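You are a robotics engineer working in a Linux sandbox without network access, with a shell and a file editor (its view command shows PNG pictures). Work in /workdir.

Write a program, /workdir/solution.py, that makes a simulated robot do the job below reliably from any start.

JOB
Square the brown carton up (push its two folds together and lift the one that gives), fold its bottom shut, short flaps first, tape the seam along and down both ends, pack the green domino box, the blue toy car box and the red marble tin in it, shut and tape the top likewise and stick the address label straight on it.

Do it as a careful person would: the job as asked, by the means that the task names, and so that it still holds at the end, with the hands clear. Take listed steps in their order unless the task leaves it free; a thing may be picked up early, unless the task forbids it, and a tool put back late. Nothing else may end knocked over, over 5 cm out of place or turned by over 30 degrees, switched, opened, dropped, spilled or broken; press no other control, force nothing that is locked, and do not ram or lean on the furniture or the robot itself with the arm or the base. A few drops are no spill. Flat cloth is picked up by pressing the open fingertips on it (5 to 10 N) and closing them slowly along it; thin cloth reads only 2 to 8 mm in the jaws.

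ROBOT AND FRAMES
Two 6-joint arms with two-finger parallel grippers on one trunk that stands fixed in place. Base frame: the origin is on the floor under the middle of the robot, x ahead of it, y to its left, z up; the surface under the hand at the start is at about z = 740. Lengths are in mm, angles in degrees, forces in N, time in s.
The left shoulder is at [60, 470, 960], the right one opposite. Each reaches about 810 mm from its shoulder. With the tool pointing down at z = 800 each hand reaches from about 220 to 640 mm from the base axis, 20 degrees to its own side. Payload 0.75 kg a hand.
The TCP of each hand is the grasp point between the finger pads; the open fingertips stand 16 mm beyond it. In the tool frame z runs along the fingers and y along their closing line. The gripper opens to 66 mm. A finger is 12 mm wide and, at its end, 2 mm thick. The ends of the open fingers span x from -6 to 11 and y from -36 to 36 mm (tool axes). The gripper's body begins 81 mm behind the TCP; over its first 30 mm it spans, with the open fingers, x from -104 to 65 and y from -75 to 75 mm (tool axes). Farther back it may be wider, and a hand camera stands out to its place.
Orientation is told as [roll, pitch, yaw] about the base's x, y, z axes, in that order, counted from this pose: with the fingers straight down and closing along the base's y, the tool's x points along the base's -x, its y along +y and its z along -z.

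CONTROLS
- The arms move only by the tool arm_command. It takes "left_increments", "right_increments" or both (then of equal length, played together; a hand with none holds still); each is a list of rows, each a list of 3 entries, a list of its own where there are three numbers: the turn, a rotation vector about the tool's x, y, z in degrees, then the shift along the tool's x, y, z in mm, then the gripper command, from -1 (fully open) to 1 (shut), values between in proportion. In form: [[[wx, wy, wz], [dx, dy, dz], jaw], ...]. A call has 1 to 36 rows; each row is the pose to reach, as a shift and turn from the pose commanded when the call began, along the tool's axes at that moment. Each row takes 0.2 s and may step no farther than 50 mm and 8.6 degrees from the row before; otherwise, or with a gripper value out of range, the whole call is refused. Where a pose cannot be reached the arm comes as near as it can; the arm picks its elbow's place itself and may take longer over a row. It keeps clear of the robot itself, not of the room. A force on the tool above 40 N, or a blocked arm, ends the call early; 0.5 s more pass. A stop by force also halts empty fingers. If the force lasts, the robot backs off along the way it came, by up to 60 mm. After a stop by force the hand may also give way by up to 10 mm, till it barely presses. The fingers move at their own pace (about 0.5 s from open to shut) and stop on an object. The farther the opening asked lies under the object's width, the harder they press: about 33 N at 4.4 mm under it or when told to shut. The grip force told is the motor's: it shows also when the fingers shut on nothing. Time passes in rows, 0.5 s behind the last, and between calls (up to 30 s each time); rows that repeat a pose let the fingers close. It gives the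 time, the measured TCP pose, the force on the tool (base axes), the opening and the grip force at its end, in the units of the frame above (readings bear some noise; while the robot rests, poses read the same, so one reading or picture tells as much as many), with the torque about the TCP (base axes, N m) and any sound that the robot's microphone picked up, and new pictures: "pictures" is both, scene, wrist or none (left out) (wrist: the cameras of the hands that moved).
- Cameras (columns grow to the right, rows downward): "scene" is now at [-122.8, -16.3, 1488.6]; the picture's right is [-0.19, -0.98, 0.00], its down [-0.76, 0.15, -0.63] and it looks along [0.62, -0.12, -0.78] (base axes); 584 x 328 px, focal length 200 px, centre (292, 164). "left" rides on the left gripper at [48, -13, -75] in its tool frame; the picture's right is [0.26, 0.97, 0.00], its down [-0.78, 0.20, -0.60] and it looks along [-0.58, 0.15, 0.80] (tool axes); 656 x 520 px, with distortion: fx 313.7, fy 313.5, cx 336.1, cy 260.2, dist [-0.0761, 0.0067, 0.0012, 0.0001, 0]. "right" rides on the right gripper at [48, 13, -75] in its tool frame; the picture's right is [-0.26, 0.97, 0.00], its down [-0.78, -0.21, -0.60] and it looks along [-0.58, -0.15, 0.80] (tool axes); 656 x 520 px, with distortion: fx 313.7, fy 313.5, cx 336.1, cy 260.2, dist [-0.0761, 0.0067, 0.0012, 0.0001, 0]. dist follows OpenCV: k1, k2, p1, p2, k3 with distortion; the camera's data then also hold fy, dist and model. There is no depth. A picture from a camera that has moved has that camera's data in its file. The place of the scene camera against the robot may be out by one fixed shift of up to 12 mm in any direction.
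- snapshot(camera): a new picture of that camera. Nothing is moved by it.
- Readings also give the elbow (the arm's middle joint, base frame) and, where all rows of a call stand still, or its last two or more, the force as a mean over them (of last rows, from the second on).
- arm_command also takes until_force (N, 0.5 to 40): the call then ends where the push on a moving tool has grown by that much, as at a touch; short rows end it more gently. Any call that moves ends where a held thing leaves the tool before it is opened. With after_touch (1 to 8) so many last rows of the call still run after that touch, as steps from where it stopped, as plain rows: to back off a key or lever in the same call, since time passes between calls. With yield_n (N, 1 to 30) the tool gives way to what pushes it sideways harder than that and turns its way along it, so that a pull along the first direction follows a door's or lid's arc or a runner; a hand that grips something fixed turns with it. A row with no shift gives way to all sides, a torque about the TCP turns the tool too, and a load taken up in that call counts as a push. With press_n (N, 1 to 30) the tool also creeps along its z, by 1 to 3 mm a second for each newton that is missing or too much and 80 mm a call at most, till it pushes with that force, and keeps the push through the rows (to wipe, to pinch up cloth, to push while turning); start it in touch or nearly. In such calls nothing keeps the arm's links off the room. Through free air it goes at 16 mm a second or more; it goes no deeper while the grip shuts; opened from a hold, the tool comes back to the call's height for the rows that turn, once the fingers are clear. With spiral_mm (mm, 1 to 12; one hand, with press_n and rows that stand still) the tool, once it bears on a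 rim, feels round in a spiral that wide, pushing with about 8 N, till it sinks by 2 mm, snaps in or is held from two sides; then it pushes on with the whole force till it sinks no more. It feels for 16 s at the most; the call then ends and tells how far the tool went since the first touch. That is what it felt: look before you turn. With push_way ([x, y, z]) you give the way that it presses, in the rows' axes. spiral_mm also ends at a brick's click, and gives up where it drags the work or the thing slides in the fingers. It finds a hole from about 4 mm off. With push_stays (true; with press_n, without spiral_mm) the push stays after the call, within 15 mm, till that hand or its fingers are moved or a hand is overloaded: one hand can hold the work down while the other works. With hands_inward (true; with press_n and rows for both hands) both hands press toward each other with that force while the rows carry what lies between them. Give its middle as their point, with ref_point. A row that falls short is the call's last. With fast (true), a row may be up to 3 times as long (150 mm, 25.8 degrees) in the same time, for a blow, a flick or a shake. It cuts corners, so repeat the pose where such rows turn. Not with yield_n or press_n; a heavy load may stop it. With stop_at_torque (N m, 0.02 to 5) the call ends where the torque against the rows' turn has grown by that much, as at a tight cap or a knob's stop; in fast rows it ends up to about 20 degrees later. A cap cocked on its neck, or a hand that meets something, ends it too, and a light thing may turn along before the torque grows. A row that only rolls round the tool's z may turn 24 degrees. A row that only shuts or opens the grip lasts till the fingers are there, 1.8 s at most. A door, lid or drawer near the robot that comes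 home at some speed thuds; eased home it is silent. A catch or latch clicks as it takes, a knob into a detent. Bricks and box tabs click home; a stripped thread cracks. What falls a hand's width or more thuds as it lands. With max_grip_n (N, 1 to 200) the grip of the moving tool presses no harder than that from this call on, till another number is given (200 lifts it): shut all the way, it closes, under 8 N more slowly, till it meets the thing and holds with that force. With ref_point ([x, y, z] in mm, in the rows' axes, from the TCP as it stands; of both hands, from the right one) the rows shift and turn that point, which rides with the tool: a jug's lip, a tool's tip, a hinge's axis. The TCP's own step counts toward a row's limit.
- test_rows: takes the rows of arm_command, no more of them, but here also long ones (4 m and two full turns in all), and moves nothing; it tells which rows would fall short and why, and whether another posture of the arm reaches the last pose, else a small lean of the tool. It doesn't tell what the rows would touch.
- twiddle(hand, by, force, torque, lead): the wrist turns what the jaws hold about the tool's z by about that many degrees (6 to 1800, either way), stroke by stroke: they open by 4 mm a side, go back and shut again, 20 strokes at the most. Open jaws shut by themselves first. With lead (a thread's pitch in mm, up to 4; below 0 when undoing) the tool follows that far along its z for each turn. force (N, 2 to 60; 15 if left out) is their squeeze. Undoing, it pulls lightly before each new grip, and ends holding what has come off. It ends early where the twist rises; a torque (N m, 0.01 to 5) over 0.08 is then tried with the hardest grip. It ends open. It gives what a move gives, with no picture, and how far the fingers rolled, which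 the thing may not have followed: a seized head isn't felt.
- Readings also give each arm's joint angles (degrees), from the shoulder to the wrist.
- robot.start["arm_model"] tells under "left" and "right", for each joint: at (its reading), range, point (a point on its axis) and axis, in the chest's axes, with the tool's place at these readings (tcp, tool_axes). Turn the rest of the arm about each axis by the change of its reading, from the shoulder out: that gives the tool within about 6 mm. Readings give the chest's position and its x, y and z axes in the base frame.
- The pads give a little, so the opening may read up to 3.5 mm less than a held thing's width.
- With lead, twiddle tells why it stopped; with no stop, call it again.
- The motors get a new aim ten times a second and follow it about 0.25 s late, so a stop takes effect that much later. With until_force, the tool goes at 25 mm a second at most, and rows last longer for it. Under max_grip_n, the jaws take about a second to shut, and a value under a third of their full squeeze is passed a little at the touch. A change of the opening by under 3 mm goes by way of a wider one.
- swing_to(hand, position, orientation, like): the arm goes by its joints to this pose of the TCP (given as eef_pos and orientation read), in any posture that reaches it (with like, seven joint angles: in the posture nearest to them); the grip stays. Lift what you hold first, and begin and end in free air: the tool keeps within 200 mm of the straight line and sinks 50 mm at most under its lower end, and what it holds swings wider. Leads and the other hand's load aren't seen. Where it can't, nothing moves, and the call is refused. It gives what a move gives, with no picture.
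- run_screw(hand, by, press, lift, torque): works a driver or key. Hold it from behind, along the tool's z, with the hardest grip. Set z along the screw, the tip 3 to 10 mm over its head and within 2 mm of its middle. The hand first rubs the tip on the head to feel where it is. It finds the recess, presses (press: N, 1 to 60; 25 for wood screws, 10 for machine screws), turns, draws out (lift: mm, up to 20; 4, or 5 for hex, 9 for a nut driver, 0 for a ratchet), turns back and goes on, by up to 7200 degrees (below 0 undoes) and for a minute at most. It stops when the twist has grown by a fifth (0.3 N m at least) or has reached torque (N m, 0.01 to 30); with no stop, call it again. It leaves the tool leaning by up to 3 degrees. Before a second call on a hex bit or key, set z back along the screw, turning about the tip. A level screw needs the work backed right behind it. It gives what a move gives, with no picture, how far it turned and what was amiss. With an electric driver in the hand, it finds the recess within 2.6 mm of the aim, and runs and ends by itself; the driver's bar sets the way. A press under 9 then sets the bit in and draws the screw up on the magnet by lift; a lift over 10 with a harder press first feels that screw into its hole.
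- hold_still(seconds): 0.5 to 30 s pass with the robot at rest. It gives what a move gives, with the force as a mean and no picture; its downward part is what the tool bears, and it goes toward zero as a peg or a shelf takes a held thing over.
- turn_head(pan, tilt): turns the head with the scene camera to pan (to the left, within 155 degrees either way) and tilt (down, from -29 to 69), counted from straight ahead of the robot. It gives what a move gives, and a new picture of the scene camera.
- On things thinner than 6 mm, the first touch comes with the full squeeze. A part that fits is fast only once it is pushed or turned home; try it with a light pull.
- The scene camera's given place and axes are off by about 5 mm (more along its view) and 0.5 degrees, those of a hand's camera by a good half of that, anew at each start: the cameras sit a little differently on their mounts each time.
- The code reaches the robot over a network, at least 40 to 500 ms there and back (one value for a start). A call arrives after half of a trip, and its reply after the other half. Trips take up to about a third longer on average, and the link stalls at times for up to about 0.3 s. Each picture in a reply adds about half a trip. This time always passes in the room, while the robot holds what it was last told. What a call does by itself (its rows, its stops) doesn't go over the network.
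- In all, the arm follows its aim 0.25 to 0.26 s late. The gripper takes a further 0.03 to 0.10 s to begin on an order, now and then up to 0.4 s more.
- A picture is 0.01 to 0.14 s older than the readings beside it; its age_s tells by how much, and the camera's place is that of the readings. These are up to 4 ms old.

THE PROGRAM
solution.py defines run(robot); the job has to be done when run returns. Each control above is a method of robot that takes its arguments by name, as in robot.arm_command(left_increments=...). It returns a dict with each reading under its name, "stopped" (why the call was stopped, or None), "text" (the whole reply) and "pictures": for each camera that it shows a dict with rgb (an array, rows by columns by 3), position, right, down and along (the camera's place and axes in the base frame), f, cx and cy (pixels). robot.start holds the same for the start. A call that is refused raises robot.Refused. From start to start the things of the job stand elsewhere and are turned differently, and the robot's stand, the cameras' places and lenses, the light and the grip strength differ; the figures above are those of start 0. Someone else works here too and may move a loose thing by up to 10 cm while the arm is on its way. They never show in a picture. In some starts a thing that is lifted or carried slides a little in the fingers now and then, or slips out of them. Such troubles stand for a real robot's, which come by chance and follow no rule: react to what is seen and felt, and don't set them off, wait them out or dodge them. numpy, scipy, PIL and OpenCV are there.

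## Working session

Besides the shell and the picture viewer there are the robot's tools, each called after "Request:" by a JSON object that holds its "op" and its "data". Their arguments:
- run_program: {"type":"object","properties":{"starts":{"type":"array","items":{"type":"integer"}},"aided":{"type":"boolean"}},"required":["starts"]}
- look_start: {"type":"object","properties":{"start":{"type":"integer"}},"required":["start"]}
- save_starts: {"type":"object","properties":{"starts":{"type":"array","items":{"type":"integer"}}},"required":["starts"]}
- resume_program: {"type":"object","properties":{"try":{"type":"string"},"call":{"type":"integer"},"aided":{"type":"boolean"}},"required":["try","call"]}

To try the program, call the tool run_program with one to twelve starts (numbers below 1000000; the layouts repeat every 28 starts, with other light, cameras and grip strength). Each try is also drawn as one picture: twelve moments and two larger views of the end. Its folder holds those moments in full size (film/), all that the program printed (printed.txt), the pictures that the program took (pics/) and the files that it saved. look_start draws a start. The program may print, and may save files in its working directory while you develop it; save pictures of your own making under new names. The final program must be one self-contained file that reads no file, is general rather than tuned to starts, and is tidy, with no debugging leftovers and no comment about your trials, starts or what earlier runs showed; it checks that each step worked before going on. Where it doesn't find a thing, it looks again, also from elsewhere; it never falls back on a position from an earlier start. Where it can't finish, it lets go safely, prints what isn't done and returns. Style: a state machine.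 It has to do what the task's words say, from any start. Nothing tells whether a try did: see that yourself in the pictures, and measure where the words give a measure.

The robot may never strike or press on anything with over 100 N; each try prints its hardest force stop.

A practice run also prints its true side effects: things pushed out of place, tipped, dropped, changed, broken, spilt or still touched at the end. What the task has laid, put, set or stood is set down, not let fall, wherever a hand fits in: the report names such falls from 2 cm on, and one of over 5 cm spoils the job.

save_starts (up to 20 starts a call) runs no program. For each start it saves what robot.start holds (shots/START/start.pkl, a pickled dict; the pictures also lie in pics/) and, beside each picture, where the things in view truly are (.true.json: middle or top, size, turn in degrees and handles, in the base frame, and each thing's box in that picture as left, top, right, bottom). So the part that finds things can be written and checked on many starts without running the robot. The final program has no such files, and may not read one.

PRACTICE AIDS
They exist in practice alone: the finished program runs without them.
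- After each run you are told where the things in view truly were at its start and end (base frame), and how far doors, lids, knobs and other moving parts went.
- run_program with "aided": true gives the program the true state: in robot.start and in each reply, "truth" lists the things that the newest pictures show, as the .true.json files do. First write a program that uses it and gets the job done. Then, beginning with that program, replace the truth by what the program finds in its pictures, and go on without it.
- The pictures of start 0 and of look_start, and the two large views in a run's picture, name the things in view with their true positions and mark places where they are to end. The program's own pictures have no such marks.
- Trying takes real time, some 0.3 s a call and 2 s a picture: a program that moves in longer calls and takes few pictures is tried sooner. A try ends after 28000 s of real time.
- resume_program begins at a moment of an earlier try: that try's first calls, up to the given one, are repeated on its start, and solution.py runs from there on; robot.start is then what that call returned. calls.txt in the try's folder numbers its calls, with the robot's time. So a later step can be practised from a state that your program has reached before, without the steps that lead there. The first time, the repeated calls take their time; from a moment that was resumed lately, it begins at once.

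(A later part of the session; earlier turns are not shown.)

```bash
cd /workdir && cat src/f_things.py
```

```text
# ---------------------------------------------------------------- the things, and finding them in pictures

LENGTH, WIDTH, HEIGHT = 240.0, 170.0, 101.0             # of the carton's walls
CARD, FLAP = 3.5, 86.0                                  # the thickness of its card, and the depth of its flaps
END, FLANK = LENGTH / 2 + CARD, WIDTH / 2 + CARD        # from its middle to the outside of its walls
FLAT = 2.0                                              # the angle between its walls as it comes
BOTTOM_UP, UPRIGHT = 187.0, 103.0                       # height of the long flaps' creases, in the two ways it stands
ROLLER, ROLLER_RADIUS = V(143, -49, 29), 11.5           # in the tape gun's frame
GUN_WEIGHT = 3.5
LABEL, LABEL_ASIDE = (92.0, 100.0), 33.0                # it goes beside the seam, as the instruction card shows
TAPE_TAIL = 45.0                                        # how far the roller goes down a wall


def box(length, width, low, high):
    return lattice((-length / 2, length / 2), (-width / 2, width / 2), (low, high))


def drum(x, y, radius, low, high):
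    return np.array([(x + radius * cosd(a), y + radius * sind(a), z) for a in range(0, 360, 15) for z in (low, high)])


def cuboid(length, width, height):
    return [box(length, width, 0, height)]


def tin():
    return [drum(0, 0, 27.5, 0, 52)]


def label():
    """The label as it sticks out of its feeder."""
    return [box(*LABEL, 75, 75.2)]


def lying_carton(angle):
    """The open tube on its long wall, from flat (0) to square (90). The frame is under that wall's middle."""
    rise = V(WIDTH * cosd(angle), 0, WIDTH * sind(angle) - 2.5 * cosd(angle))
    near, far = V(-LENGTH / 2, 0, CARD), V(LENGTH / 2, 0, CARD)
    folds = [near, far, far + rise, near + rise]
    parts = []
    for a, b, inset in zip(folds, folds[1:] + folds[:1], (3, 5, 3, 5)):
        wall = Pose((a + b) / 2, axes(np.cross(b - a, (0, -1, 0)), x=b - a))
        parts += [wall.at(box(norm(b - a), HEIGHT, 0, CARD)),
                  wall.at(box(norm(b - a) - 2 * inset, HEIGHT + 2 * FLAP, 0, CARD))]
    return parts


def standing_carton(crease, skew, near, far, right, left):
    """The carton on end, with the angles of its upper flaps. The frame is under its middle, x from near to far."""
    shear = np.array([[1, sind(skew), 0], [0, cosd(skew), 0], [0, 0, 1]])
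    parts = [box(2 * END, 2 * FLANK, 0, crease - 3)]
    for yaw, out, span, height, angle in ((180, END, WIDTH, crease - 4, near), (0, END, WIDTH, crease - 4, far),
                                          (-90, FLANK, LENGTH, crease, right), (90, FLANK, LENGTH, crease, left)):
        hinge = Pose((0, 0, 0), Rz(yaw)) @ Pose((out - CARD / 2, 0, height), Ry(-angle))
        parts.append(hinge.at(box(CARD, span - 2, -2, FLAP)))
    return [part @ shear.T for part in parts]


def tape_gun():
    """Handle, roll, the tape on its way to the roller, and the roller, with the gun lying on its side."""
    return [lattice((-152, -25), (-27, -7), (14, 44)), drum(38.5, 9.5, 53, 4, 56),
            np.vstack([lattice((80,), (40, 42), (5, 53)), lattice((130, 132), (-53,), (5, 53))]),
            drum(*ROLLER[:2], ROLLER_RADIUS, 5, 53)]


class Thing:
    """Something with a pose and perhaps angles. Its shape is a list of convex parts in its own frame.

    width is what it reads in the fingers, unseen are points of it that do not show in its colours,
    and yaws are the ways it may be turned.
    """

    def __init__(self, name, shape, colours, print_colours=(), angles=(), width=0.0, unseen=(), yaws=range(0, 360, 15)):
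        self.name, self.shape, self.colours, self.print_colours = name, shape, colours, print_colours
        self.width, self.unseen, self.yaws = width, np.reshape(unseen, (-1, 3)), yaws
        self.pose, self.angles = None, V(*angles)

    @property
    def points(self):
        return np.vstack(self.shape(*self.angles))

    @property
    def bulk(self):
        return np.vstack([self.points, self.unseen])

    @property
    def middle(self):
        return self.pose.at((self.points.min(0) + self.points.max(0)) / 2)

    def parts(self, change=None):
        pose, angles = (self.pose, self.angles) if change is None else self.changed(change)
        return [pose.at(part) for part in self.shape(*angles)]

    def changed(self, change):
        return self.pose @ Pose(change[3:6], turn(change[:3])), self.angles + change[6:]

    def room_taken(self):
        """Convex parts for the arms to avoid. A hollow thing counts as filled."""
        parts = self.shape(*self.angles)
        parts = [self.points] if len(self.angles) else parts + [self.unseen] * (len(self.unseen) > 0)
        return [self.pose.at(part) for part in parts]

    def evidence(self, camera, others):
        """Where the picture has the thing's colours, and how much each pixel counts."""
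        colours = camera.colours
        counts = camera.clear * colours["lit"] * (1 - cv2.dilate(camera.silhouette(others), np.ones((7, 7), np.uint8)))
        found = np.maximum.reduce([colours[name] for name in self.colours])
        found = cv2.morphologyEx(found, cv2.MORPH_CLOSE, np.ones((5, 5), np.uint8))
        for name in self.print_colours:
            counts = counts * (1 - cv2.dilate(colours[name], np.ones((3, 3), np.uint8)))
        if self.print_colours and not len(self.angles):
            sure = (found * camera.clear > 0.7).astype(np.uint8)
            for outline in cv2.findContours(sure, cv2.RETR_EXTERNAL, cv2.CHAIN_APPROX_SIMPLE)[0]:
                cv2.fillConvexPoly(found, cv2.convexHull(outline), 1)
        return found, counts


Match = namedtuple("Match", "quality seen")


def on_table(shift, spin, *angles):
    """How far each unknown of a fit may be from its guess, for a thing that stands on a level."""
    return V(0, 0, spin, shift, shift, 0, *angles)


def fit(thing, cameras, spread, others=(), coarsest=16):
    """Move the thing till its outline matches the pictures; others are parts to blank out.

    Gives how well the outline matches (1 is perfect), and how much of it shows.
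    """
    points = thing.pose.at(thing.points)
    radius = np.linalg.norm(points - points.mean(0), axis=1).max()
    lever = np.concatenate([np.full(3, 57.3 / radius), np.ones(3), np.full(len(thing.angles), 0.6)])
    windows = []
    for camera in cameras:
        scale = camera.f / norm(points.mean(0) - camera.pose.p)
        left, top, wide, high = cv2.boundingRect(camera.silhouette(thing.parts()))
        pad = int(scale * (20 + 4 * coarsest))
        crop = np.s_[max(top - pad, 0):top + high + pad, max(left - pad, 0):left + wide + pad]
        if min(wide, high) > 2:
            windows.append((camera, crop, scale, *(layer[crop] for layer in thing.evidence(camera, others))))
    if not windows:
        return Match(0.0, 0.0)

    def misfit(change, cell):
        parts, result = thing.parts(change), []
        for camera, crop, scale, found, counts in windows:
            residual = (camera.silhouette(parts)[crop] - found) * counts
            size = np.maximum(np.round(V(*found.shape[::-1]) / (cell * scale)), 2).astype(int)
            coarse = cv2.GaussianBlur(cv2.resize(residual, tuple(size), interpolation=cv2.INTER_AREA), None, 0.8)
            result.append(coarse.ravel() * np.sqrt(0.15 * cell**3 * min(scale, 1) ** 2))
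        return np.concatenate(result)

    change = np.zeros(len(spread))
    for cell in [c for c in (32, 16, 8, 4, 2) if c <= coarsest]:
        free = np.flatnonzero(spread > (np.arange(len(spread)) >= 6) * (cell > 4) * cell * 0.45)
        prior = np.diag(spread[free] ** -2.0)
        for _ in range(6):
            probes = np.diag(lever * max(cell / 2, 1.5))[free]
            slope = np.array([(misfit(change + p, cell) - misfit(change - p, cell)) / (2 * p.sum()) for p in probes])
            normal = slope @ slope.T + prior
            step = -np.linalg.solve(normal, slope @ misfit(change, cell) + prior @ change[free])
            size = np.abs(step / lever[free]).max() / cell
            change[free] += step / max(size / 1.5, 1)
            if size < 0.15:
                break
    thing.pose, thing.angles = thing.changed(change)
    tally = np.zeros((2, 3))
    for camera, crop, scale, found, counts in windows:
        mask = camera.silhouette(thing.parts())[crop]
        for side, region in enumerate((mask, 1 - mask)):
            depth = cv2.distanceTransform(region, cv2.DIST_L2, 3)
            band = (depth > 1 + scale) & (depth < 3 + 6 * scale)
            tally[side] += (found * counts)[band].sum(), counts[band].sum(), band.sum()
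    inside, outside = tally[:, 0] / np.maximum(tally[:, 1], 30)
    return Match(inside - outside, tally[0, 1] / max(tally[0, 2], 1))


def search(thing, camera, others=(), level=TABLE):
    """Look for the thing anywhere on the table in one picture, and leave it at the best place."""
    found, counts = thing.evidence(camera, others)
    top = level + thing.points[:, 2].max()
    table = camera.silhouette([lattice((215, 740), (-640, 500), (TABLE, top))])
    gain = ((2 * found - 1) * counts).astype(np.float32)
    likely = ((found * counts > 0.4) * table).astype(np.uint8)
    blobs = cv2.morphologyEx(likely, cv2.MORPH_CLOSE, np.ones((5, 5), np.uint8))
    _, _, stats, centres = cv2.connectedComponentsWithStats(blobs)
    middle = thing.points.mean(0)

    def placed(pixel, yaw):
        return Pose(camera.on_level(pixel, level + middle[2]) - Rz(yaw) @ middle, Rz(yaw))

    def best_near(pixel, yaw):
        """Slide the outline over the picture, to where it covers the most."""
        thing.pose = placed(pixel, yaw)
        mask = camera.silhouette(thing.parts()).astype(np.float32)
        left, upper, wide, high = cv2.boundingRect(mask.astype(np.uint8))
        if min(wide, high) < 2:
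            return 0.0, thing.pose
        reach = max(wide, high) // 3
        around = np.pad(gain, reach)[upper:upper + high + 2 * reach, left:left + wide + 2 * reach]
        covered = cv2.matchTemplate(around, mask[upper:upper + high, left:left + wide], cv2.TM_CCORR)
        _, worth, _, best = cv2.minMaxLoc(covered)
        return worth, placed(pixel + best - reach, yaw)

    results = [(0.0, Match(0.0, 0.0), thing.pose)]
    for blob in np.argsort(-stats[1:, cv2.CC_STAT_AREA])[:6] + 1:
        guesses = [best_near(centres[blob], yaw) for yaw in thing.yaws]
        worth, thing.pose = max(guesses, key=lambda guess: guess[0])
        if worth > 0.2 * camera.silhouette(thing.parts()).sum():
            match = fit(thing, [camera], on_table(40, 30, *0 * thing.angles), others)
            results.append((match.quality * np.sqrt(match.seen), match, thing.pose))
    _, match, thing.pose = max(results, key=lambda result: result[0])
    return match
```

```bash
cd /workdir && sed -n '1,/def pick_up/p' src/g_bench.py
```

```text
# ---------------------------------------------------------------- looking, picking up and putting down

PARK = V(0, 0, 90, 0, 85, 0)
NO_PUSH = np.zeros(3)
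TABLE_LEFT = 415        # the table reaches at least this far to the left


def slant(lean, x, y):
    """The direction that leans from straight down toward (x, y)."""
    return V(x * sind(lean), y * sind(lean), -cosd(lean))


def hand(frame, tips, pointing, x):
    """The tool pose with the fingertips at a point of a frame, and the tool's z and x along its directions."""
    return frame @ Pose(tips, axes(pointing, x=V(*x))).shifted(0, 0, -16)


def place(x, y, yaw):
    return Pose((x, y, TABLE), Rz(yaw))


class Bench(Rig):
    """The robot with its skills for any loose thing."""

    def __init__(self, robot):
        super().__init__(robot)
        self.edge = NEAREST_EDGE        # how far ahead the table begins
        self.taken_at = None            # joint angles at which the thing in the hand was picked up

    @property
    def free_arms(self):
        return [arm for arm in self.arms if not arm.push.any()]

    def park(self, *arms):
        for arm in arms or self.free_arms:
            self.travel(arm, PARK, jaw=None if arm.held else OPEN)

    def view(self, arm, target, offset):
        self.point_camera(arm, target, offset)
        return self.picture(arm)

    def point_camera(self, arm, target, offset):
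        """Bring a hand camera to about that offset from the target, with the target clear of the fingers."""
        obstacles = self.obstacles(arm)
        home = unit(SHOULDER[arm.side] + V(150, 0, 250) - target - offset)
        for eye in target + offset + np.outer((0, 35, 70, 110, 160), home):
            options = []
            for spin in range(0, 360, 15):
                camera = Pose(eye, axes(target - eye, x=V(0, 1, 0.01)) @ Rz(spin) @ Rx(-18))
                options += [q for q in postures(arm.side, camera @ arm.mount.inv())[:1] if slack(q) > 6 and q[4] > 18]
            options.sort(key=lambda q: joint_length(q, V(*q[:3], 0, 70, 0)) + 0.5 * joint_length(q, arm.q_goal))
            for q in options:
                if clearance(arm, q, obstacles) > 30:
                    return self.travel(arm, q, jaw=None if arm.held else OPEN)
        raise Trouble("the %s camera cannot get a view" % arm.side)

    def in_the_way(self, thing):
        """Parts of other things that could be taken for this one."""
        alike = set(thing.colours + ["orange"] * ("brown" in thing.colours))
        return [part for other in self.things if other.pose and other is not thing and alike & set(other.colours)
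                for part in other.parts()]

    def confirm(self, thing, cameras, spread, **options):
        """Fit the thing to pictures. If they do not bear that out, it is left as it was."""
        return self.confirm_best(thing, cameras, [(thing.angles, spread)], **options)

    def confirm_best(self, thing, cameras, guesses, seen=0.3, coarsest=16):
        """The same from several guesses, each of them angles and a spread."""
        before, results = thing.pose, [(0.6, thing.pose, thing.angles)]
        for angles, spread in guesses:
            thing.pose, thing.angles = before, angles
            match = fit(thing, cameras, spread, self.in_the_way(thing), coarsest)
            results.append((match.quality * (match.seen >= seen), thing.pose, thing.angles))
        _, thing.pose, thing.angles = max(results, key=lambda result: result[0])
        return thing.pose is not before

    def spot(self, thing, camera):
        """Search one picture for the thing. If it is not there, it is left as it was."""
        before = thing.pose
        match = search(thing, camera, self.in_the_way(thing))
        if match.quality < 0.6 or match.seen < 0.45:
            thing.pose = before
        return thing.pose is not before

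    def find(self, thing, scene=None):
        """Search the whole table: from the head, and then from both hands at several places."""
        if scene is None:
            self.park()
        if self.spot(thing, scene or self.picture()):
            return
        for arm, x, y in ((self.left, 450, 230), (self.right, 450, -400), (self.left, 450, -30),
                          (self.right, 600, -150), (self.left, 300, 200), (self.right, 300, -300)):
            if arm in self.free_arms:
                if self.spot(thing, self.view(arm, V(x, y, TABLE), V(-60, 60 * SIDE[arm.side], 430))):
                    return
                self.park(arm)
        raise Trouble("the %s is not to be found" % thing.name)

    def locate(self, thing, arm):
        """Measure a small thing's pose from close by, and those of its neighbours."""
        if not thing.pose:
            self.find(thing)
        for offset in (V(-60, 20, 240), V(-40, 90, 260), V(-130, -30, 280)):
            camera = self.view(arm, thing.middle, offset * V(1, SIDE[arm.side], 1))
            if self.confirm(thing, [camera], on_table(20, 15), seen=0.6):
                for other in self.standing(thing):
                    if not len(other.angles) and norm(other.middle - thing.middle) < 200:
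                        self.confirm(other, [camera], on_table(12, 8), seen=0.7)
                return
            self.find(thing)
        raise Trouble("the %s is not clear to see" % thing.name)

    def has_moved(self, thing, camera, by):
        """Whether a new picture shows that the thing is not where it was measured."""
        before, spread, others = thing.pose, on_table(by, 0.6 * by, *0 * thing.angles), self.in_the_way(thing)
        unmoved, match = (fit(thing, [camera], spread, others, coarsest) for coarsest in (0, 16))
        shift = np.linalg.norm(thing.pose.at(thing.points) - before.at(thing.points), axis=1).max()
        if shift < by or match.quality < max(0.6, unmoved.quality + 0.05):
            thing.pose = before
        return match.seen > 0.15 and (thing.pose is not before or max(match.quality, unmoved.quality) < 0.45)

    def room(self, stages, solids):
        """The least clearance over poses of the hands; far below zero if one is out of reach."""
        least = 1e3
        for arm in stages[0]:
            try:
                q = self.posture_for(arm, [stage[arm] for stage in stages])
            except OutOfReach:
                return -1e3
            for stage in stages:
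                q = nearest_posture(arm.side, stage[arm], q)
                least = min(least, clearance(arm, q, solids), 1.5 * abs(q[4]), 5 * slack(q), 35 * arm.reserve(q))
        return least

    def roomiest(self, options, stages_of, thing, enough=15.0, table=False):
        """The first option whose poses at a thing have room enough, or else the first with about the most."""
        rooms, solids = [], Solids(self.surroundings(thing, table=table))
        for option in options:
            rooms.append((self.room(stages_of(option), solids), option))
            if rooms[-1][0] >= enough:
                return option
        best = max(room for room, _ in rooms)
        return next(option for room, option in rooms if room > best - 2)

    def pick_up(self, arm, thing, grasps, opening, weight, skews=()):
```

Request:
{"op": "run_program", "data": {"starts": [123,124,125,126,127,128,129,130,131,132,133,134], "aided": false}}

```text
start 123: the program ran to its end; ended at 1255 s after 460 calls; force stops 0; side effects: none; picture: runs/092_start123/film.png
truly, at the start (base frame, mm): brown carton middle [475.0, -65.0, 742.0], turned -98.0 degrees; green domino box middle [436.0, 138.0, 758.0], turned -165.0 degrees; brown carton inside top [431.0, -59.0, 828.0], turned -98.0 degrees; blue toy car box middle [494.0, 324.0, 760.0], turned -104.0 degrees; red marble tin middle [336.0, -406.0, 766.0], turned -92.0 degrees; address label middle [598.0, 230.0, 815.0], turned -113.0 degrees; brown carton back bottom flap middle [358.0, -220.0, 752.0], turned to 0.0 degrees (shut 90.0, open 0.0); brown carton back wall middle [451.0, -233.0, 752.0], turned to 178.0 degrees (shut 90.0, open 0.0); brown carton front bottom flap middle [383.0, -52.0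, 742.0], turned to 0.0 degrees (shut 90.0, open 0.0); brown carton left bottom flap middle [392.0, -17.0, 749.0], turned to 0.0 degrees (shut 90.0, open 0.0); brown carton left wall middle [480.0, -31.0, 749.0], turned to 2.0 degrees (shut 90.0, open 0.0); brown carton back top flap middle [543.0, -247.0, 752.0], turned to 0.0 degrees (shut 90.0, open 0.0); brown carton front top flap middle [568.0, -79.0, 742.0], turned to 0.0 degrees (shut 90.0, open 0.0); brown carton left top flap middle [569.0, -44.0, 749.0], turned to 0.0 degrees (shut 90.0, open 0.0); label feeder middle [629.0, 217.0, 777.0], turned -113.0 degrees; leaflet middle [818.0, -133.0, 873.0], turned -96.0 degrees
truly, at the end (base frame, mm): brown carton middle [334.0, -147.0, 792.0], turned 139.0 degrees; address label middle [369.0, -98.0, 845.0], turned -131.0 degrees; red tape gun middle [574.0, -497.0, 769.0], turned 7.0 degrees; brown carton left top flap middle [449.0, -132.0, 839.0], turned to 90.0 degrees (shut 90.0, open 0.0); brown carton left wall middle [482.0, -160.0, 792.0], turned to 89.4 degrees (shut 90.0, open 0.0); label feeder middle [629.0, 217.0, 777.0], turned -113.0 degrees; brown carton front top flap middle [362.0, -114.0, 843.0], turned to 90.2 degrees (shut 90.0, open 0.0)
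truly, parts that move: brown carton back bottom flap turns from 90 (shut) to 0 (open) degrees: 0 at the start, 0 to 90.6 on the way, 90 at the end; brown carton back wall turns from 90 (shut) to 0 (open) degrees: 178 at the start, 45 to 178 on the way, 90.6 at the end; brown carton front bottom flap turns from 90 (shut) to 0 (open) degrees: 0 at the start, 0 to 90.8 on the way, 90.2 at the end; brown carton left bottom flap turns from 90 (shut) to 0 (open) degrees: 0 at the start, 0 to 154.8 on the way, 89.8 at the end; brown carton left wall turns from 90 (shut) to 0 (open) degrees: 2 at the start, 2 to 135 on the way, 89.4 at the end; brown carton back top flap turns from 90 (shut) to 0 (open) degrees: 0 at the start, -3.2 to 90.3 on the way, 90 at the end; brown carton front top flap turns from 90 (shut) to 0 (open) degrees: 0 at the start, -0.5 to 90.3 on the way, 90.2 at the end; brown carton left top flap turns from 90 (shut) to 0 (open) degrees: 0 at the start, 0 to 160.5 on the way, 90 at the end

start 124: the program ran to its end; ended at 1117 s after 503 calls; force stops 1, the hardest at 40 N; side effects: none; picture: runs/092_start124/film.png
truly, at the start (base frame, mm): brown carton middle [470.0, -27.0, 742.0], turned -74.0 degrees; green domino box middle [436.0, 154.0, 758.0], turned -171.0 degrees; brown carton inside top [427.0, -40.0, 828.0], turned -74.0 degrees; blue toy car box middle [429.0, 312.0, 760.0], turned -133.0 degrees; red marble tin middle [387.0, -405.0, 766.0], turned -72.0 degrees; address label middle [672.0, 203.0, 815.0], turned -75.0 degrees; brown carton back bottom flap middle [428.0, -217.0, 752.0], turned to 0.0 degrees (shut 90.0, open 0.0); brown carton back wall middle [518.0, -190.0, 752.0], turned to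 178.0 degrees (shut 90.0, open 0.0); brown carton front bottom flap middle [380.0, -53.0, 742.0], turned to 0.0 degrees (shut 90.0, open 0.0); brown carton left wall middle [460.0, 7.0, 749.0], turned to 2.0 degrees (shut 90.0, open 0.0); brown carton left bottom flap middle [374.0, -19.0, 749.0], turned to 0.0 degrees (shut 90.0, open 0.0); brown carton left top flap middle [547.0, 32.0, 749.0], turned to 0.0 degrees (shut 90.0, open 0.0); brown carton front top flap middle [560.0, -1.0, 742.0], turned to 0.0 degrees (shut 90.0, open 0.0); brown carton back top flap middle [608.0, -164.0, 752.0], turned to 0.0 degrees (shut 90.0, open 0.0); label feeder middle [703.0, 212.0, 777.0], turned -75.0 degrees; red tape gun middle [581.0, -487.0, 769.0], turned 29.0 degrees
truly, at the end (base frame, mm): brown carton middle [350.0, -149.0, 792.0], turned 139.0 degrees; address label middle [385.0, -101.0, 845.0], turned -131.0 degrees; red tape gun middle [585.0, -489.0, 769.0], turned 30.0 degrees; brown carton left top flap middle [464.0, -134.0, 839.0], turned to 89.9 degrees (shut 90.0, open 0.0); brown carton left wall middle [497.0, -161.0, 792.0], turned to 88.7 degrees (shut 90.0, open 0.0); brown carton front top flap middle [378.0, -116.0, 843.0], turned to 90.2 degrees (shut 90.0, open 0.0)
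truly, parts that move: brown carton back bottom flap turns from 90 (shut) to 0 (open) degrees: 0 at the start, -0.3 to 90.4 on the way, 90 at the end; brown carton back wall turns from 90 (shut) to 0 (open) degrees: 178 at the start, 45 to 178 on the way, 91.3 at the end; brown carton front bottom flap turns from 90 (shut) to 0 (open) degrees: 0 at the start, 0 to 90.6 on the way, 90.2 at the end; brown carton left wall turns from 90 (shut) to 0 (open) degrees: 2 at the start, 2 to 135 on the way, 88.7 at the end; brown carton left bottom flap turns from 90 (shut) to 0 (open) degrees: 0 at the start, 0 to 145.9 on the way, 89.8 at the end; brown carton left top flap turns from 90 (shut) to 0 (open) degrees: 0 at the start, -0.3 to 159 on the way, 89.9 at the end; brown carton front top flap turns from 90 (shut) to 0 (open) degrees: 0 at the start, -4.5 to 90.3 on the way, 90.2 at the end; brown carton back top flap turns from 90 (shut) to 0 (open) degrees: 0 at the start, -7.1 to 90.3 on the way, 90 at the end
loosen: stopped in row 3 (left hand): the force on the tool passed its limit at 40 N (the readings are from after the stop); the commanded pose is now the measured one

start 125: the program ran to its end; ended at 1229 s after 525 calls; force stops 0; side effects: none; picture: runs/092_start125/film.png
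truly, at the start (base frame, mm): brown carton middle [403.0, -53.0, 742.0], turned -91.0 degrees; green domino box middle [320.0, 163.0, 758.0], turned -16.0 degrees; brown carton inside top [359.0, -52.0, 828.0], turned -91.0 degrees; blue toy car box middle [394.0, 300.0, 760.0], turned -134.0 degrees; red marble tin middle [368.0, -395.0, 766.0], turned -118.0 degrees; address label middle [534.0, 209.0, 815.0], turned -61.0 degrees; brown carton front bottom flap middle [309.0, -51.0, 742.0], turned to 0.0 degrees (shut 90.0, open 0.0); brown carton left bottom flap middle [314.0, -16.0, 749.0], turned to 0.0 degrees (shut 90.0, open 0.0); brown carton back bottom flap middle [306.0, -221.0, 752.0], turned to 0.0 degrees (shut 90.0, open 0.0); brown carton left wall middle [404.0, -17.0, 749.0], turned to 2.0 degrees (shut 90.0, open 0.0); brown carton back wall middle [400.0, -222.0, 752.0], turned to 178.0 degrees (shut 90.0, open 0.0); brown carton left top flap middle [494.0, -19.0, 749.0], turned to 0.0 degrees (shut 90.0, open 0.0); brown carton front top flap middle [497.0, -54.0, 742.0], turned to 0.0 degrees (shut 90.0, open 0.0); brown carton back top flap middle [494.0, -224.0, 752.0], turned to 0.0 degrees (shut 90.0, open 0.0); label feeder middle [562.0, 225.0, 777.0], turned -61.0 degrees
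truly, at the end (base frame, mm): brown carton middle [333.0, -139.0, 792.0], turned 140.0 degrees; address label middle [370.0, -92.0, 845.0], turned -128.0 degrees; red tape gun middle [440.0, -517.0, 769.0], turned 15.0 degrees; label feeder middle [562.0, 225.0, 777.0], turned -61.0 degrees; brown carton left top flap middle [449.0, -123.0, 839.0], turned to 89.9 degrees (shut 90.0, open 0.0); brown carton left wall middle [482.0, -150.0, 792.0], turned to 89.9 degrees (shut 90.0, open 0.0); brown carton front top flap middle [361.0, -106.0, 843.0], turned to 90.2 degrees (shut 90.0, open 0.0)
truly, parts that move: brown carton front bottom flap turns from 90 (shut) to 0 (open) degrees: 0 at the start, -0.4 to 90.7 on the way, 90.2 at the end; brown carton left bottom flap turns from 90 (shut) to 0 (open) degrees: 0 at the start, 0 to 150.5 on the way, 89.8 at the end; brown carton back bottom flap turns from 90 (shut) to 0 (open) degrees: 0 at the start, -0.5 to 90.5 on the way, 90 at the end; brown carton left wall turns from 90 (shut) to 0 (open) degrees: 2 at the start, 2 to 135 on the way, 89.9 at the end; brown carton back wall turns from 90 (shut) to 0 (open) degrees: 178 at the start, 45 to 178 on the way, 90.1 at the end; brown carton left top flap turns from 90 (shut) to 0 (open) degrees: 0 at the start, 0 to 157 on the way, 89.9 at the end; brown carton front top flap turns from 90 (shut) to 0 (open) degrees: 0 at the start, -0.8 to 90.3 on the way, 90.2 at the end; brown carton back top flap turns from 90 (shut) to 0 (open) degrees: 0 at the start, -2.1 to 90.3 on the way, 90.1 at the end
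pack: stopped in row 13 (right hand): the held thing left the tool; the commanded pose is now the measured one

start 126: the program ran to its end; ended at 1078 s after 499 calls; force stops 0; side effects: none; picture: runs/092_start126/film.png
truly, at the start (base frame, mm): brown carton middle [490.0, -50.0, 742.0], turned -94.0 degrees; green domino box middle [483.0, 123.0, 758.0], turned -5.0 degrees; brown carton inside top [445.0, -47.0, 828.0], turned -94.0 degrees; blue toy car box middle [452.0, 300.0, 760.0], turned 124.0 degrees; red marble tin middle [332.0, -470.0, 766.0], turned 20.0 degrees; address label middle [622.0, 224.0, 815.0], turned -73.0 degrees; brown carton back bottom flap middle [384.0, -212.0, 752.0], turned to 0.0 degrees (shut 90.0, open 0.0); brown carton left bottom flap middle [403.0, -8.0, 749.0], turned to 0.0 degrees (shut 90.0, open 0.0); brown carton front bottom flap middle [396.0, -43.0, 742.0], turned to 0.0 degrees (shut 90.0, open 0.0); brown carton back wall middle [478.0, -219.0, 752.0], turned to 178.0 degrees (shut 90.0, open 0.0); brown carton left wall middle [492.0, -15.0, 749.0], turned to 2.0 degrees (shut 90.0, open 0.0); brown carton back top flap middle [571.0, -226.0, 752.0], turned to 0.0 degrees (shut 90.0, open 0.0); brown carton front top flap middle [583.0, -57.0, 742.0], turned to 0.0 degrees (shut 90.0, open 0.0); brown carton left top flap middle [582.0, -21.0, 749.0], turned to 0.0 degrees (shut 90.0, open 0.0); label feeder middle [653.0, 234.0, 777.0], turned -73.0 degrees
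truly, at the end (base frame, mm): brown carton middle [343.0, -138.0, 792.0], turned 140.0 degrees; green domino box middle [345.0, -90.0, 765.0], turned -39.0 degrees; blue toy car box middle [397.0, -64.0, 767.0], turned -40.0 degrees; red marble tin middle [341.0, 8.0, 773.0], turned 7.0 degrees; address label middle [622.0, 224.0, 815.0], turned -73.0 degrees; brown carton front top flap middle [342.0, -139.0, 886.0], turned to -1.6 degrees (shut 90.0, open 0.0); brown carton back top flap middle [451.0, -3.0, 886.0], turned to 1.5 degrees (shut 90.0, open 0.0); brown carton right top flap middle [334.0, -16.0, 858.0], turned to 64.0 degrees (shut 90.0, open 0.0); brown carton left top flap middle [458.0, -121.0, 848.0], turned to 77.6 degrees (shut 90.0, open 0.0); brown carton right wall middle [303.0, 8.0, 792.0], turned to 88.8 degrees (shut 90.0, open 0.0); brown carton back wall middle [451.0, -2.0, 793.0], turned to 91.2 degrees (shut 90.0, open 0.0); brown carton left wall middle [491.0, -147.0, 792.0], turned to 88.8 degrees (shut 90.0, open 0.0); brown carton right bottom flap middle [337.0, -19.0, 746.0], turned to 89.7 degrees (shut 90.0, open 0.0); brown carton left bottom flap middle [457.0, -120.0, 746.0], turned to 89.7 degrees (shut 90.0, open 0.0); brown carton back bottom flap middle [424.0, -35.0, 742.0], turned to 89.9 degrees (shut 90.0, open 0.0)
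truly, parts that move: brown carton back bottom flap turns from 90 (shut) to 0 (open) degrees: 0 at the start, 0 to 90.5 on the way, 89.9 at the end; brown carton left bottom flap turns from 90 (shut) to 0 (open) degrees: 0 at the start, 0 to 148.8 on the way, 89.7 at the end; brown carton front bottom flap turns from 90 (shut) to 0 (open) degrees: 0 at the start, 0 to 90.6 on the way, 90.2 at the end; brown carton back wall turns from 90 (shut) to 0 (open) degrees: 178 at the start, 45 to 178 on the way, 91.2 at the end; brown carton left wall turns from 90 (shut) to 0 (open) degrees: 2 at the start, 2 to 135 on the way, 88.8 at the end; brown carton back top flap turns from 90 (shut) to 0 (open) degrees: 0 at the start, -7.3 to 2.1 on the way, 1.5 at the end; brown carton front top flap turns from 90 (shut) to 0 (open) degrees: 0 at the start, -3.4 to 2.8 on the way, -1.6 at the end; brown carton left top flap turns from 90 (shut) to 0 (open) degrees: 0 at the start, -0.3 to 126.9 on the way, 77.6 at the end
fold_top: a short flap does not go right in
fold_top: a short flap does not go right in
fold_top: a short flap does not go right in
fold_top: a short flap does not go right in
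fold_top: a short flap does not go right in
Not done: shutting and taping its top, sticking the label on

start 127: the program ran to its end; ended at 1102 s after 509 calls; force stops 0; side effects: none; picture: runs/092_start127/film.png
truly, at the start (base frame, mm): brown carton middle [505.0, -45.0, 742.0], turned -90.0 degrees; green domino box middle [483.0, 185.0, 758.0], turned -8.0 degrees; brown carton inside top [460.0, -45.0, 828.0], turned -90.0 degrees; blue toy car box middle [543.0, 305.0, 760.0], turned 71.0 degrees; red marble tin middle [410.0, -420.0, 766.0], turned -90.0 degrees; address label middle [623.0, 190.0, 815.0], turned -90.0 degrees; brown carton left bottom flap middle [415.0, -10.0, 749.0], turned to 0.0 degrees (shut 90.0, open 0.0); brown carton back bottom flap middle [411.0, -215.0, 752.0], turned to 0.0 degrees (shut 90.0, open 0.0); brown carton left wall middle [505.0, -10.0, 749.0], turned to 2.0 degrees (shut 90.0, open 0.0); brown carton front bottom flap middle [411.0, -45.0, 742.0], turned to 0.0 degrees (shut 90.0, open 0.0); brown carton back wall middle [505.0, -215.0, 752.0], turned to 178.0 degrees (shut 90.0, open 0.0); label feeder middle [656.0, 190.0, 777.0], turned -90.0 degrees; brown carton left top flap middle [595.0, -10.0, 749.0], turned to 0.0 degrees (shut 90.0, open 0.0); brown carton back top flap middle [599.0, -215.0, 752.0], turned to 0.0 degrees (shut 90.0, open 0.0); brown carton front top flap middle [599.0, -45.0, 742.0], turned to 0.0 degrees (shut 90.0, open 0.0); red tape gun middle [569.0, -466.0, 769.0], turned 10.0 degrees
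truly, at the end (base frame, mm): brown carton middle [352.0, -147.0, 792.0], turned 139.0 degrees; address label middle [387.0, -101.0, 845.0], turned -131.0 degrees; red tape gun middle [567.0, -466.0, 769.0], turned 10.0 degrees; brown carton left top flap middle [467.0, -132.0, 839.0], turned to 89.9 degrees (shut 90.0, open 0.0); brown carton left wall middle [500.0, -160.0, 792.0], turned to 88.9 degrees (shut 90.0, open 0.0); brown carton front top flap middle [381.0, -114.0, 843.0], turned to 90.2 degrees (shut 90.0, open 0.0)
truly, parts that move: brown carton left bottom flap turns from 90 (shut) to 0 (open) degrees: 0 at the start, 0 to 157.2 on the way, 89.8 at the end; brown carton back bottom flap turns from 90 (shut) to 0 (open) degrees: 0 at the start, 0 to 90.7 on the way, 90 at the end; brown carton left wall turns from 90 (shut) to 0 (open) degrees: 2 at the start, 2 to 135 on the way, 88.9 at the end; brown carton front bottom flap turns from 90 (shut) to 0 (open) degrees: 0 at the start, 0 to 90.9 on the way, 90.2 at the end; brown carton back wall turns from 90 (shut) to 0 (open) degrees: 178 at the start, 45 to 178 on the way, 91.1 at the end; brown carton left top flap turns from 90 (shut) to 0 (open) degrees: 0 at the start, 0 to 157.3 on the way, 89.9 at the end; brown carton back top flap turns from 90 (shut) to 0 (open) degrees: 0 at the start, -3.5 to 90.3 on the way, 90 at the end; brown carton front top flap turns from 90 (shut) to 0 (open) degrees: 0 at the start, -0.3 to 90.3 on the way, 90.2 at the end

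start 128: the program ran to its end; ended at 1109 s after 511 calls; force stops 0; side effects: none; picture: runs/092_start128/film.png
truly, at the start (base frame, mm): brown carton middle [505.0, -45.0, 742.0], turned -90.0 degrees; green domino box middle [483.0, 148.0, 758.0], turned -149.0 degrees; brown carton inside top [460.0, -45.0, 828.0], turned -90.0 degrees; blue toy car box middle [445.0, 292.0, 760.0], turned 25.0 degrees; red marble tin middle [356.0, -436.0, 766.0], turned 28.0 degrees; address label middle [623.0, 190.0, 815.0], turned -90.0 degrees; brown carton left bottom flap middle [415.0, -10.0, 749.0], turned to 0.0 degrees (shut 90.0, open 0.0); brown carton front bottom flap middle [411.0, -45.0, 742.0], turned to 0.0 degrees (shut 90.0, open 0.0); brown carton back bottom flap middle [411.0, -215.0, 752.0], turned to 0.0 degrees (shut 90.0, open 0.0); brown carton left wall middle [505.0, -10.0, 749.0], turned to 2.0 degrees (shut 90.0, open 0.0); brown carton back wall middle [505.0, -215.0, 752.0], turned to 178.0 degrees (shut 90.0, open 0.0); brown carton left top flap middle [595.0, -10.0, 749.0], turned to 0.0 degrees (shut 90.0, open 0.0); label feeder middle [656.0, 190.0, 777.0], turned -90.0 degrees
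truly, at the end (base frame, mm): brown carton middle [349.0, -145.0, 792.0], turned 139.0 degrees; address label middle [384.0, -98.0, 845.0], turned -131.0 degrees; red tape gun middle [574.0, -463.0, 769.0], turned 10.0 degrees; brown carton left top flap middle [465.0, -131.0, 839.0], turned to 90.0 degrees (shut 90.0, open 0.0); brown carton left wall middle [498.0, -159.0, 792.0], turned to 89.9 degrees (shut 90.0, open 0.0); brown carton front top flap middle [377.0, -113.0, 843.0], turned to 90.2 degrees (shut 90.0, open 0.0)
truly, parts that move: brown carton left bottom flap turns from 90 (shut) to 0 (open) degrees: 0 at the start, 0 to 144.1 on the way, 89.8 at the end; brown carton front bottom flap turns from 90 (shut) to 0 (open) degrees: 0 at the start, 0 to 90.8 on the way, 90.3 at the end; brown carton back bottom flap turns from 90 (shut) to 0 (open) degrees: 0 at the start, 0 to 90.8 on the way, 90.1 at the end; brown carton left wall turns from 90 (shut) to 0 (open) degrees: 2 at the start, 2 to 135 on the way, 89.9 at the end; brown carton back wall turns from 90 (shut) to 0 (open) degrees: 178 at the start, 45 to 178 on the way, 90.1 at the end; brown carton left top flap turns from 90 (shut) to 0 (open) degrees: 0 at the start, -0.4 to 158.9 on the way, 90 at the end; brown carton back top flap turns from 90 (shut) to 0 (open) degrees: 0 at the start, -6.3 to 90.3 on the way, 90 at the end; brown carton front top flap turns from 90 (shut) to 0 (open) degrees: 0 at the start, -2.7 to 90.3 on the way, 90.2 at the end

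start 129: the program ran to its end; ended at 1264 s after 504 calls; force stops 0; side effects: none; picture: runs/092_start129/film.png
truly, at the start (base frame, mm): brown carton middle [455.0, -45.0, 742.0], turned -90.0 degrees; green domino box middle [387.0, 144.0, 758.0], turned -4.0 degrees; brown carton inside top [410.0, -45.0, 828.0], turned -90.0 degrees; blue toy car box middle [458.0, 235.0, 760.0], turned -162.0 degrees; red marble tin middle [307.0, -471.0, 766.0], turned 158.0 degrees; address label middle [573.0, 190.0, 815.0], turned -90.0 degrees; brown carton back bottom flap middle [361.0, -215.0, 752.0], turned to 0.0 degrees (shut 90.0, open 0.0); brown carton left bottom flap middle [365.0, -10.0, 749.0], turned to 0.0 degrees (shut 90.0, open 0.0); brown carton back wall middle [455.0, -215.0, 752.0], turned to 178.0 degrees (shut 90.0, open 0.0); brown carton left wall middle [455.0, -10.0, 749.0], turned to 2.0 degrees (shut 90.0, open 0.0); brown carton front bottom flap middle [361.0, -45.0, 742.0], turned to 0.0 degrees (shut 90.0, open 0.0); brown carton back top flap middle [549.0, -215.0, 752.0], turned to 0.0 degrees (shut 90.0, open 0.0); brown carton left top flap middle [545.0, -10.0, 749.0], turned to 0.0 degrees (shut 90.0, open 0.0); label feeder middle [606.0, 190.0, 777.0], turned -90.0 degrees; red tape gun middle [519.0, -466.0, 769.0], turned 10.0 degrees
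truly, at the end (base frame, mm): brown carton middle [334.0, -142.0, 792.0], turned 139.0 degrees; address label middle [373.0, -96.0, 845.0], turned -131.0 degrees; red tape gun middle [524.0, -462.0, 769.0], turned 16.0 degrees; brown carton left top flap middle [451.0, -128.0, 839.0], turned to 89.9 degrees (shut 90.0, open 0.0); brown carton left wall middle [484.0, -156.0, 792.0], turned to 90.0 degrees (shut 90.0, open 0.0); brown carton front top flap middle [363.0, -109.0, 843.0], turned to 90.2 degrees (shut 90.0, open 0.0); label feeder middle [606.0, 190.0, 777.0], turned -90.0 degrees
truly, parts that move: brown carton back bottom flap turns from 90 (shut) to 0 (open) degrees: 0 at the start, 0 to 90.8 on the way, 90 at the end; brown carton left bottom flap turns from 90 (shut) to 0 (open) degrees: 0 at the start, 0 to 154.7 on the way, 89.8 at the end; brown carton back wall turns from 90 (shut) to 0 (open) degrees: 178 at the start, 45 to 178 on the way, 90 at the end; brown carton left wall turns from 90 (shut) to 0 (open) degrees: 2 at the start, 2 to 135 on the way, 90 at the end; brown carton front bottom flap turns from 90 (shut) to 0 (open) degrees: 0 at the start, 0 to 90.9 on the way, 90.2 at the end; brown carton back top flap turns from 90 (shut) to 0 (open) degrees: 0 at the start, -2.4 to 90.3 on the way, 90 at the end; brown carton left top flap turns from 90 (shut) to 0 (open) degrees: 0 at the start, 0 to 156.5 on the way, 89.9 at the end; brown carton front top flap turns from 90 (shut) to 0 (open) degrees: 0 at the start, -0.6 to 90.3 on the way, 90.2 at the end

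start 130: the program ran to its end; ended at 1126 s after 491 calls; force stops 0; side effects: none; picture: runs/092_start130/film.png
truly, at the start (base frame, mm): brown carton middle [505.0, -45.0, 742.0], turned -90.0 degrees; green domino box middle [450.0, 150.0, 758.0], turned -3.0 degrees; brown carton inside top [460.0, -45.0, 828.0], turned -90.0 degrees; blue toy car box middle [414.0, 320.0, 760.0], turned 101.0 degrees; red marble tin middle [410.0, -420.0, 766.0], turned -90.0 degrees; address label middle [623.0, 190.0, 815.0], turned -90.0 degrees; brown carton left bottom flap middle [415.0, -10.0, 749.0], turned to 0.0 degrees (shut 90.0, open 0.0); brown carton left wall middle [505.0, -10.0, 749.0], turned to 2.0 degrees (shut 90.0, open 0.0); brown carton front bottom flap middle [411.0, -45.0, 742.0], turned to 0.0 degrees (shut 90.0, open 0.0); label feeder middle [656.0, 190.0, 777.0], turned -90.0 degrees; brown carton back bottom flap middle [411.0, -215.0, 752.0], turned to 0.0 degrees (shut 90.0, open 0.0); brown carton left top flap middle [595.0, -10.0, 749.0], turned to 0.0 degrees (shut 90.0, open 0.0); brown carton front top flap middle [599.0, -45.0, 742.0], turned to 0.0 degrees (shut 90.0, open 0.0); brown carton back wall middle [505.0, -215.0, 752.0], turned to 178.0 degrees (shut 90.0, open 0.0)
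truly, at the end (base frame, mm): brown carton middle [349.0, -143.0, 792.0], turned 139.0 degrees; address label middle [386.0, -98.0, 845.0], turned -131.0 degrees; red tape gun middle [573.0, -467.0, 769.0], turned 10.0 degrees; brown carton left top flap middle [466.0, -130.0, 839.0], turned to 90.0 degrees (shut 90.0, open 0.0); brown carton left wall middle [498.0, -159.0, 792.0], turned to 90.3 degrees (shut 90.0, open 0.0); brown carton front top flap middle [377.0, -111.0, 843.0], turned to 90.2 degrees (shut 90.0, open 0.0)
truly, parts that move: brown carton left bottom flap turns from 90 (shut) to 0 (open) degrees: 0 at the start, 0 to 147.8 on the way, 89.8 at the end; brown carton left wall turns from 90 (shut) to 0 (open) degrees: 2 at the start, 2 to 135 on the way, 90.3 at the end; brown carton front bottom flap turns from 90 (shut) to 0 (open) degrees: 0 at the start, 0 to 90.8 on the way, 90.1 at the end; brown carton back bottom flap turns from 90 (shut) to 0 (open) degrees: 0 at the start, 0 to 90.6 on the way, 90.1 at the end; brown carton left top flap turns from 90 (shut) to 0 (open) degrees: 0 at the start, 0 to 159.9 on the way, 90 at the end; brown carton front top flap turns from 90 (shut) to 0 (open) degrees: 0 at the start, -0.4 to 90.3 on the way, 90.2 at the end; brown carton back wall turns from 90 (shut) to 0 (open) degrees: 178 at the start, 45 to 178 on the way, 89.7 at the end; brown carton back top flap turns from 90 (shut) to 0 (open) degrees: 0 at the start, -4.6 to 90.3 on the way, 90 at the end

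start 131: the simulator could not run this start; take another

start 132: the program ran to its end; ended at 1062 s after 490 calls; force stops 0; side effects: none; picture: runs/092_start132/film.png
truly, at the start (base frame, mm): brown carton middle [455.0, -45.0, 742.0], turned -90.0 degrees; green domino box middle [445.0, 175.0, 758.0], turned 86.0 degrees; brown carton inside top [410.0, -45.0, 828.0], turned -90.0 degrees; blue toy car box middle [400.0, 340.0, 760.0], turned -144.0 degrees; red marble tin middle [360.0, -420.0, 766.0], turned -90.0 degrees; address label middle [573.0, 190.0, 815.0], turned -90.0 degrees; brown carton left bottom flap middle [365.0, -10.0, 749.0], turned to 0.0 degrees (shut 90.0, open 0.0); brown carton left wall middle [455.0, -10.0, 749.0], turned to 2.0 degrees (shut 90.0, open 0.0); brown carton front bottom flap middle [361.0, -45.0, 742.0], turned to 0.0 degrees (shut 90.0, open 0.0); brown carton back bottom flap middle [361.0, -215.0, 752.0], turned to 0.0 degrees (shut 90.0, open 0.0); brown carton left top flap middle [545.0, -10.0, 749.0], turned to 0.0 degrees (shut 90.0, open 0.0); label feeder middle [606.0, 190.0, 777.0], turned -90.0 degrees; brown carton front top flap middle [549.0, -45.0, 742.0], turned to 0.0 degrees (shut 90.0, open 0.0); brown carton back wall middle [455.0, -215.0, 752.0], turned to 178.0 degrees (shut 90.0, open 0.0)
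truly, at the end (base frame, mm): brown carton middle [331.0, -148.0, 792.0], turned 139.0 degrees; address label middle [366.0, -102.0, 845.0], turned -131.0 degrees; red tape gun middle [523.0, -465.0, 769.0], turned 11.0 degrees; brown carton left top flap middle [445.0, -134.0, 836.0], turned to 94.0 degrees (shut 90.0, open 0.0); brown carton left wall middle [478.0, -161.0, 792.0], turned to 88.3 degrees (shut 90.0, open 0.0); brown carton front top flap middle [360.0, -115.0, 843.0], turned to 90.2 degrees (shut 90.0, open 0.0); label feeder middle [606.0, 190.0, 777.0], turned -90.0 degrees
truly, parts that move: brown carton left bottom flap turns from 90 (shut) to 0 (open) degrees: 0 at the start, 0 to 153.3 on the way, 89.8 at the end; brown carton left wall turns from 90 (shut) to 0 (open) degrees: 2 at the start, 2 to 135 on the way, 88.3 at the end; brown carton front bottom flap turns from 90 (shut) to 0 (open) degrees: 0 at the start, 0 to 90.7 on the way, 90.2 at the end; brown carton back bottom flap turns from 90 (shut) to 0 (open) degrees: 0 at the start, 0 to 90.5 on the way, 90 at the end; brown carton left top flap turns from 90 (shut) to 0 (open) degrees: 0 at the start, 0 to 160.7 on the way, 94 at the end; brown carton front top flap turns from 90 (shut) to 0 (open) degrees: 0 at the start, -0.5 to 90.4 on the way, 90.2 at the end; brown carton back wall turns from 90 (shut) to 0 (open) degrees: 178 at the start, 45 to 178 on the way, 91.7 at the end; brown carton back top flap turns from 90 (shut) to 0 (open) degrees: 0 at the start, -2.7 to 90.3 on the way, 90 at the end

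start 133: the program ran to its end; ended at 1125 s after 485 calls; force stops 0; side effects: none; picture: runs/092_start133/film.png
truly, at the start (base frame, mm): green domino box middle [450.0, 150.0, 758.0], turned -3.0 degrees; brown carton inside top [460.0, -45.0, 828.0], turned -90.0 degrees; blue toy car box middle [546.0, 323.0, 760.0], turned -94.0 degrees; red marble tin middle [410.0, -420.0, 766.0], turned -90.0 degrees; address label middle [623.0, 190.0, 815.0], turned -90.0 degrees; brown carton back bottom flap middle [411.0, -215.0, 752.0], turned to 0.0 degrees (shut 90.0, open 0.0); brown carton front bottom flap middle [411.0, -45.0, 742.0], turned to 0.0 degrees (shut 90.0, open 0.0); brown carton left bottom flap middle [415.0, -10.0, 749.0], turned to 0.0 degrees (shut 90.0, open 0.0); brown carton back wall middle [505.0, -215.0, 752.0], turned to 178.0 degrees (shut 90.0, open 0.0); brown carton left wall middle [505.0, -10.0, 749.0], turned to 2.0 degrees (shut 90.0, open 0.0); brown carton back top flap middle [599.0, -215.0, 752.0], turned to 0.0 degrees (shut 90.0, open 0.0); brown carton front top flap middle [599.0, -45.0, 742.0], turned to 0.0 degrees (shut 90.0, open 0.0); brown carton left top flap middle [595.0, -10.0, 749.0], turned to 0.0 degrees (shut 90.0, open 0.0)
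truly, at the end (base frame, mm): brown carton middle [352.0, -143.0, 792.0], turned 140.0 degrees; address label middle [390.0, -95.0, 845.0], turned -129.0 degrees; red tape gun middle [571.0, -467.0, 769.0], turned 10.0 degrees; brown carton left top flap middle [468.0, -127.0, 839.0], turned to 89.9 degrees (shut 90.0, open 0.0); brown carton left wall middle [501.0, -155.0, 792.0], turned to 90.3 degrees (shut 90.0, open 0.0); brown carton front top flap middle [379.0, -110.0, 843.0], turned to 90.2 degrees (shut 90.0, open 0.0)
truly, parts that move: brown carton back bottom flap turns from 90 (shut) to 0 (open) degrees: 0 at the start, 0 to 90.7 on the way, 90.1 at the end; brown carton front bottom flap turns from 90 (shut) to 0 (open) degrees: 0 at the start, 0 to 90.8 on the way, 90.3 at the end; brown carton left bottom flap turns from 90 (shut) to 0 (open) degrees: 0 at the start, 0 to 143.8 on the way, 89.8 at the end; brown carton back wall turns from 90 (shut) to 0 (open) degrees: 178 at the start, 45 to 178 on the way, 89.7 at the end; brown carton left wall turns from 90 (shut) to 0 (open) degrees: 2 at the start, 2 to 135 on the way, 90.3 at the end; brown carton back top flap turns from 90 (shut) to 0 (open) degrees: 0 at the start, -8.1 to 90.3 on the way, 90 at the end; brown carton front top flap turns from 90 (shut) to 0 (open) degrees: 0 at the start, -4 to 90.3 on the way, 90.2 at the end; brown carton left top flap turns from 90 (shut) to 0 (open) degrees: 0 at the start, 0 to 156.1 on the way, 89.9 at the end

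start 134: the program ran to its end; ended at 1091 s after 465 calls; force stops 0; side effects: none; picture: runs/092_start134/film.png
truly, at the start (base frame, mm): brown carton middle [395.0, -69.0, 742.0], turned -68.0 degrees; green domino box middle [337.0, 212.0, 758.0], turned 74.0 degrees; brown carton inside top [354.0, -86.0, 828.0], turned -68.0 degrees; blue toy car box middle [405.0, 358.0, 760.0], turned 138.0 degrees; red marble tin middle [311.0, -384.0, 766.0], turned -68.0 degrees; address label middle [530.0, 257.0, 815.0], turned -104.0 degrees; brown carton left bottom flap middle [298.0, -71.0, 749.0], turned to 0.0 degrees (shut 90.0, open 0.0); brown carton front bottom flap middle [308.0, -105.0, 742.0], turned to 0.0 degrees (shut 90.0, open 0.0); brown carton left wall middle [381.0, -36.0, 749.0], turned to 2.0 degrees (shut 90.0, open 0.0); brown carton back bottom flap middle [373.0, -262.0, 752.0], turned to 0.0 degrees (shut 90.0, open 0.0); brown carton left top flap middle [465.0, -2.0, 749.0], turned to 0.0 degrees (shut 90.0, open 0.0); brown carton front top flap middle [482.0, -33.0, 742.0], turned to 0.0 degrees (shut 90.0, open 0.0); brown carton back wall middle [460.0, -226.0, 752.0], turned to 178.0 degrees (shut 90.0, open 0.0); brown carton back top flap middle [546.0, -190.0, 752.0], turned to 0.0 degrees (shut 90.0, open 0.0); label feeder middle [562.0, 249.0, 777.0], turned -104.0 degrees
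truly, at the end (base frame, mm): brown carton middle [329.0, -141.0, 792.0], turned 139.0 degrees; address label middle [365.0, -96.0, 845.0], turned -131.0 degrees; red tape gun middle [553.0, -429.0, 769.0], turned 9.0 degrees; label feeder middle [562.0, 249.0, 777.0], turned -104.0 degrees; brown carton left top flap middle [444.0, -126.0, 839.0], turned to 90.0 degrees (shut 90.0, open 0.0); brown carton left wall middle [477.0, -154.0, 792.0], turned to 89.3 degrees (shut 90.0, open 0.0); brown carton front top flap middle [357.0, -109.0, 843.0], turned to 90.2 degrees (shut 90.0, open 0.0)
truly, parts that move: brown carton left bottom flap turns from 90 (shut) to 0 (open) degrees: 0 at the start, 0 to 159.7 on the way, 89.8 at the end; brown carton front bottom flap turns from 90 (shut) to 0 (open) degrees: 0 at the start, 0 to 91.2 on the way, 90.3 at the end; brown carton left wall turns from 90 (shut) to 0 (open) degrees: 2 at the start, 2 to 135 on the way, 89.3 at the end; brown carton back bottom flap turns from 90 (shut) to 0 (open) degrees: 0 at the start, 0 to 91 on the way, 90 at the end; brown carton left top flap turns from 90 (shut) to 0 (open) degrees: 0 at the start, 0 to 160.8 on the way, 90 at the end; brown carton front top flap turns from 90 (shut) to 0 (open) degrees: 0 at the start, 0 to 90.3 on the way, 90.2 at the end; brown carton back wall turns from 90 (shut) to 0 (open) degrees: 178 at the start, 45 to 178 on the way, 90.7 at the end; brown carton back top flap turns from 90 (shut) to 0 (open) degrees: 0 at the start, -3.1 to 90.3 on the way, 90 at the end
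```

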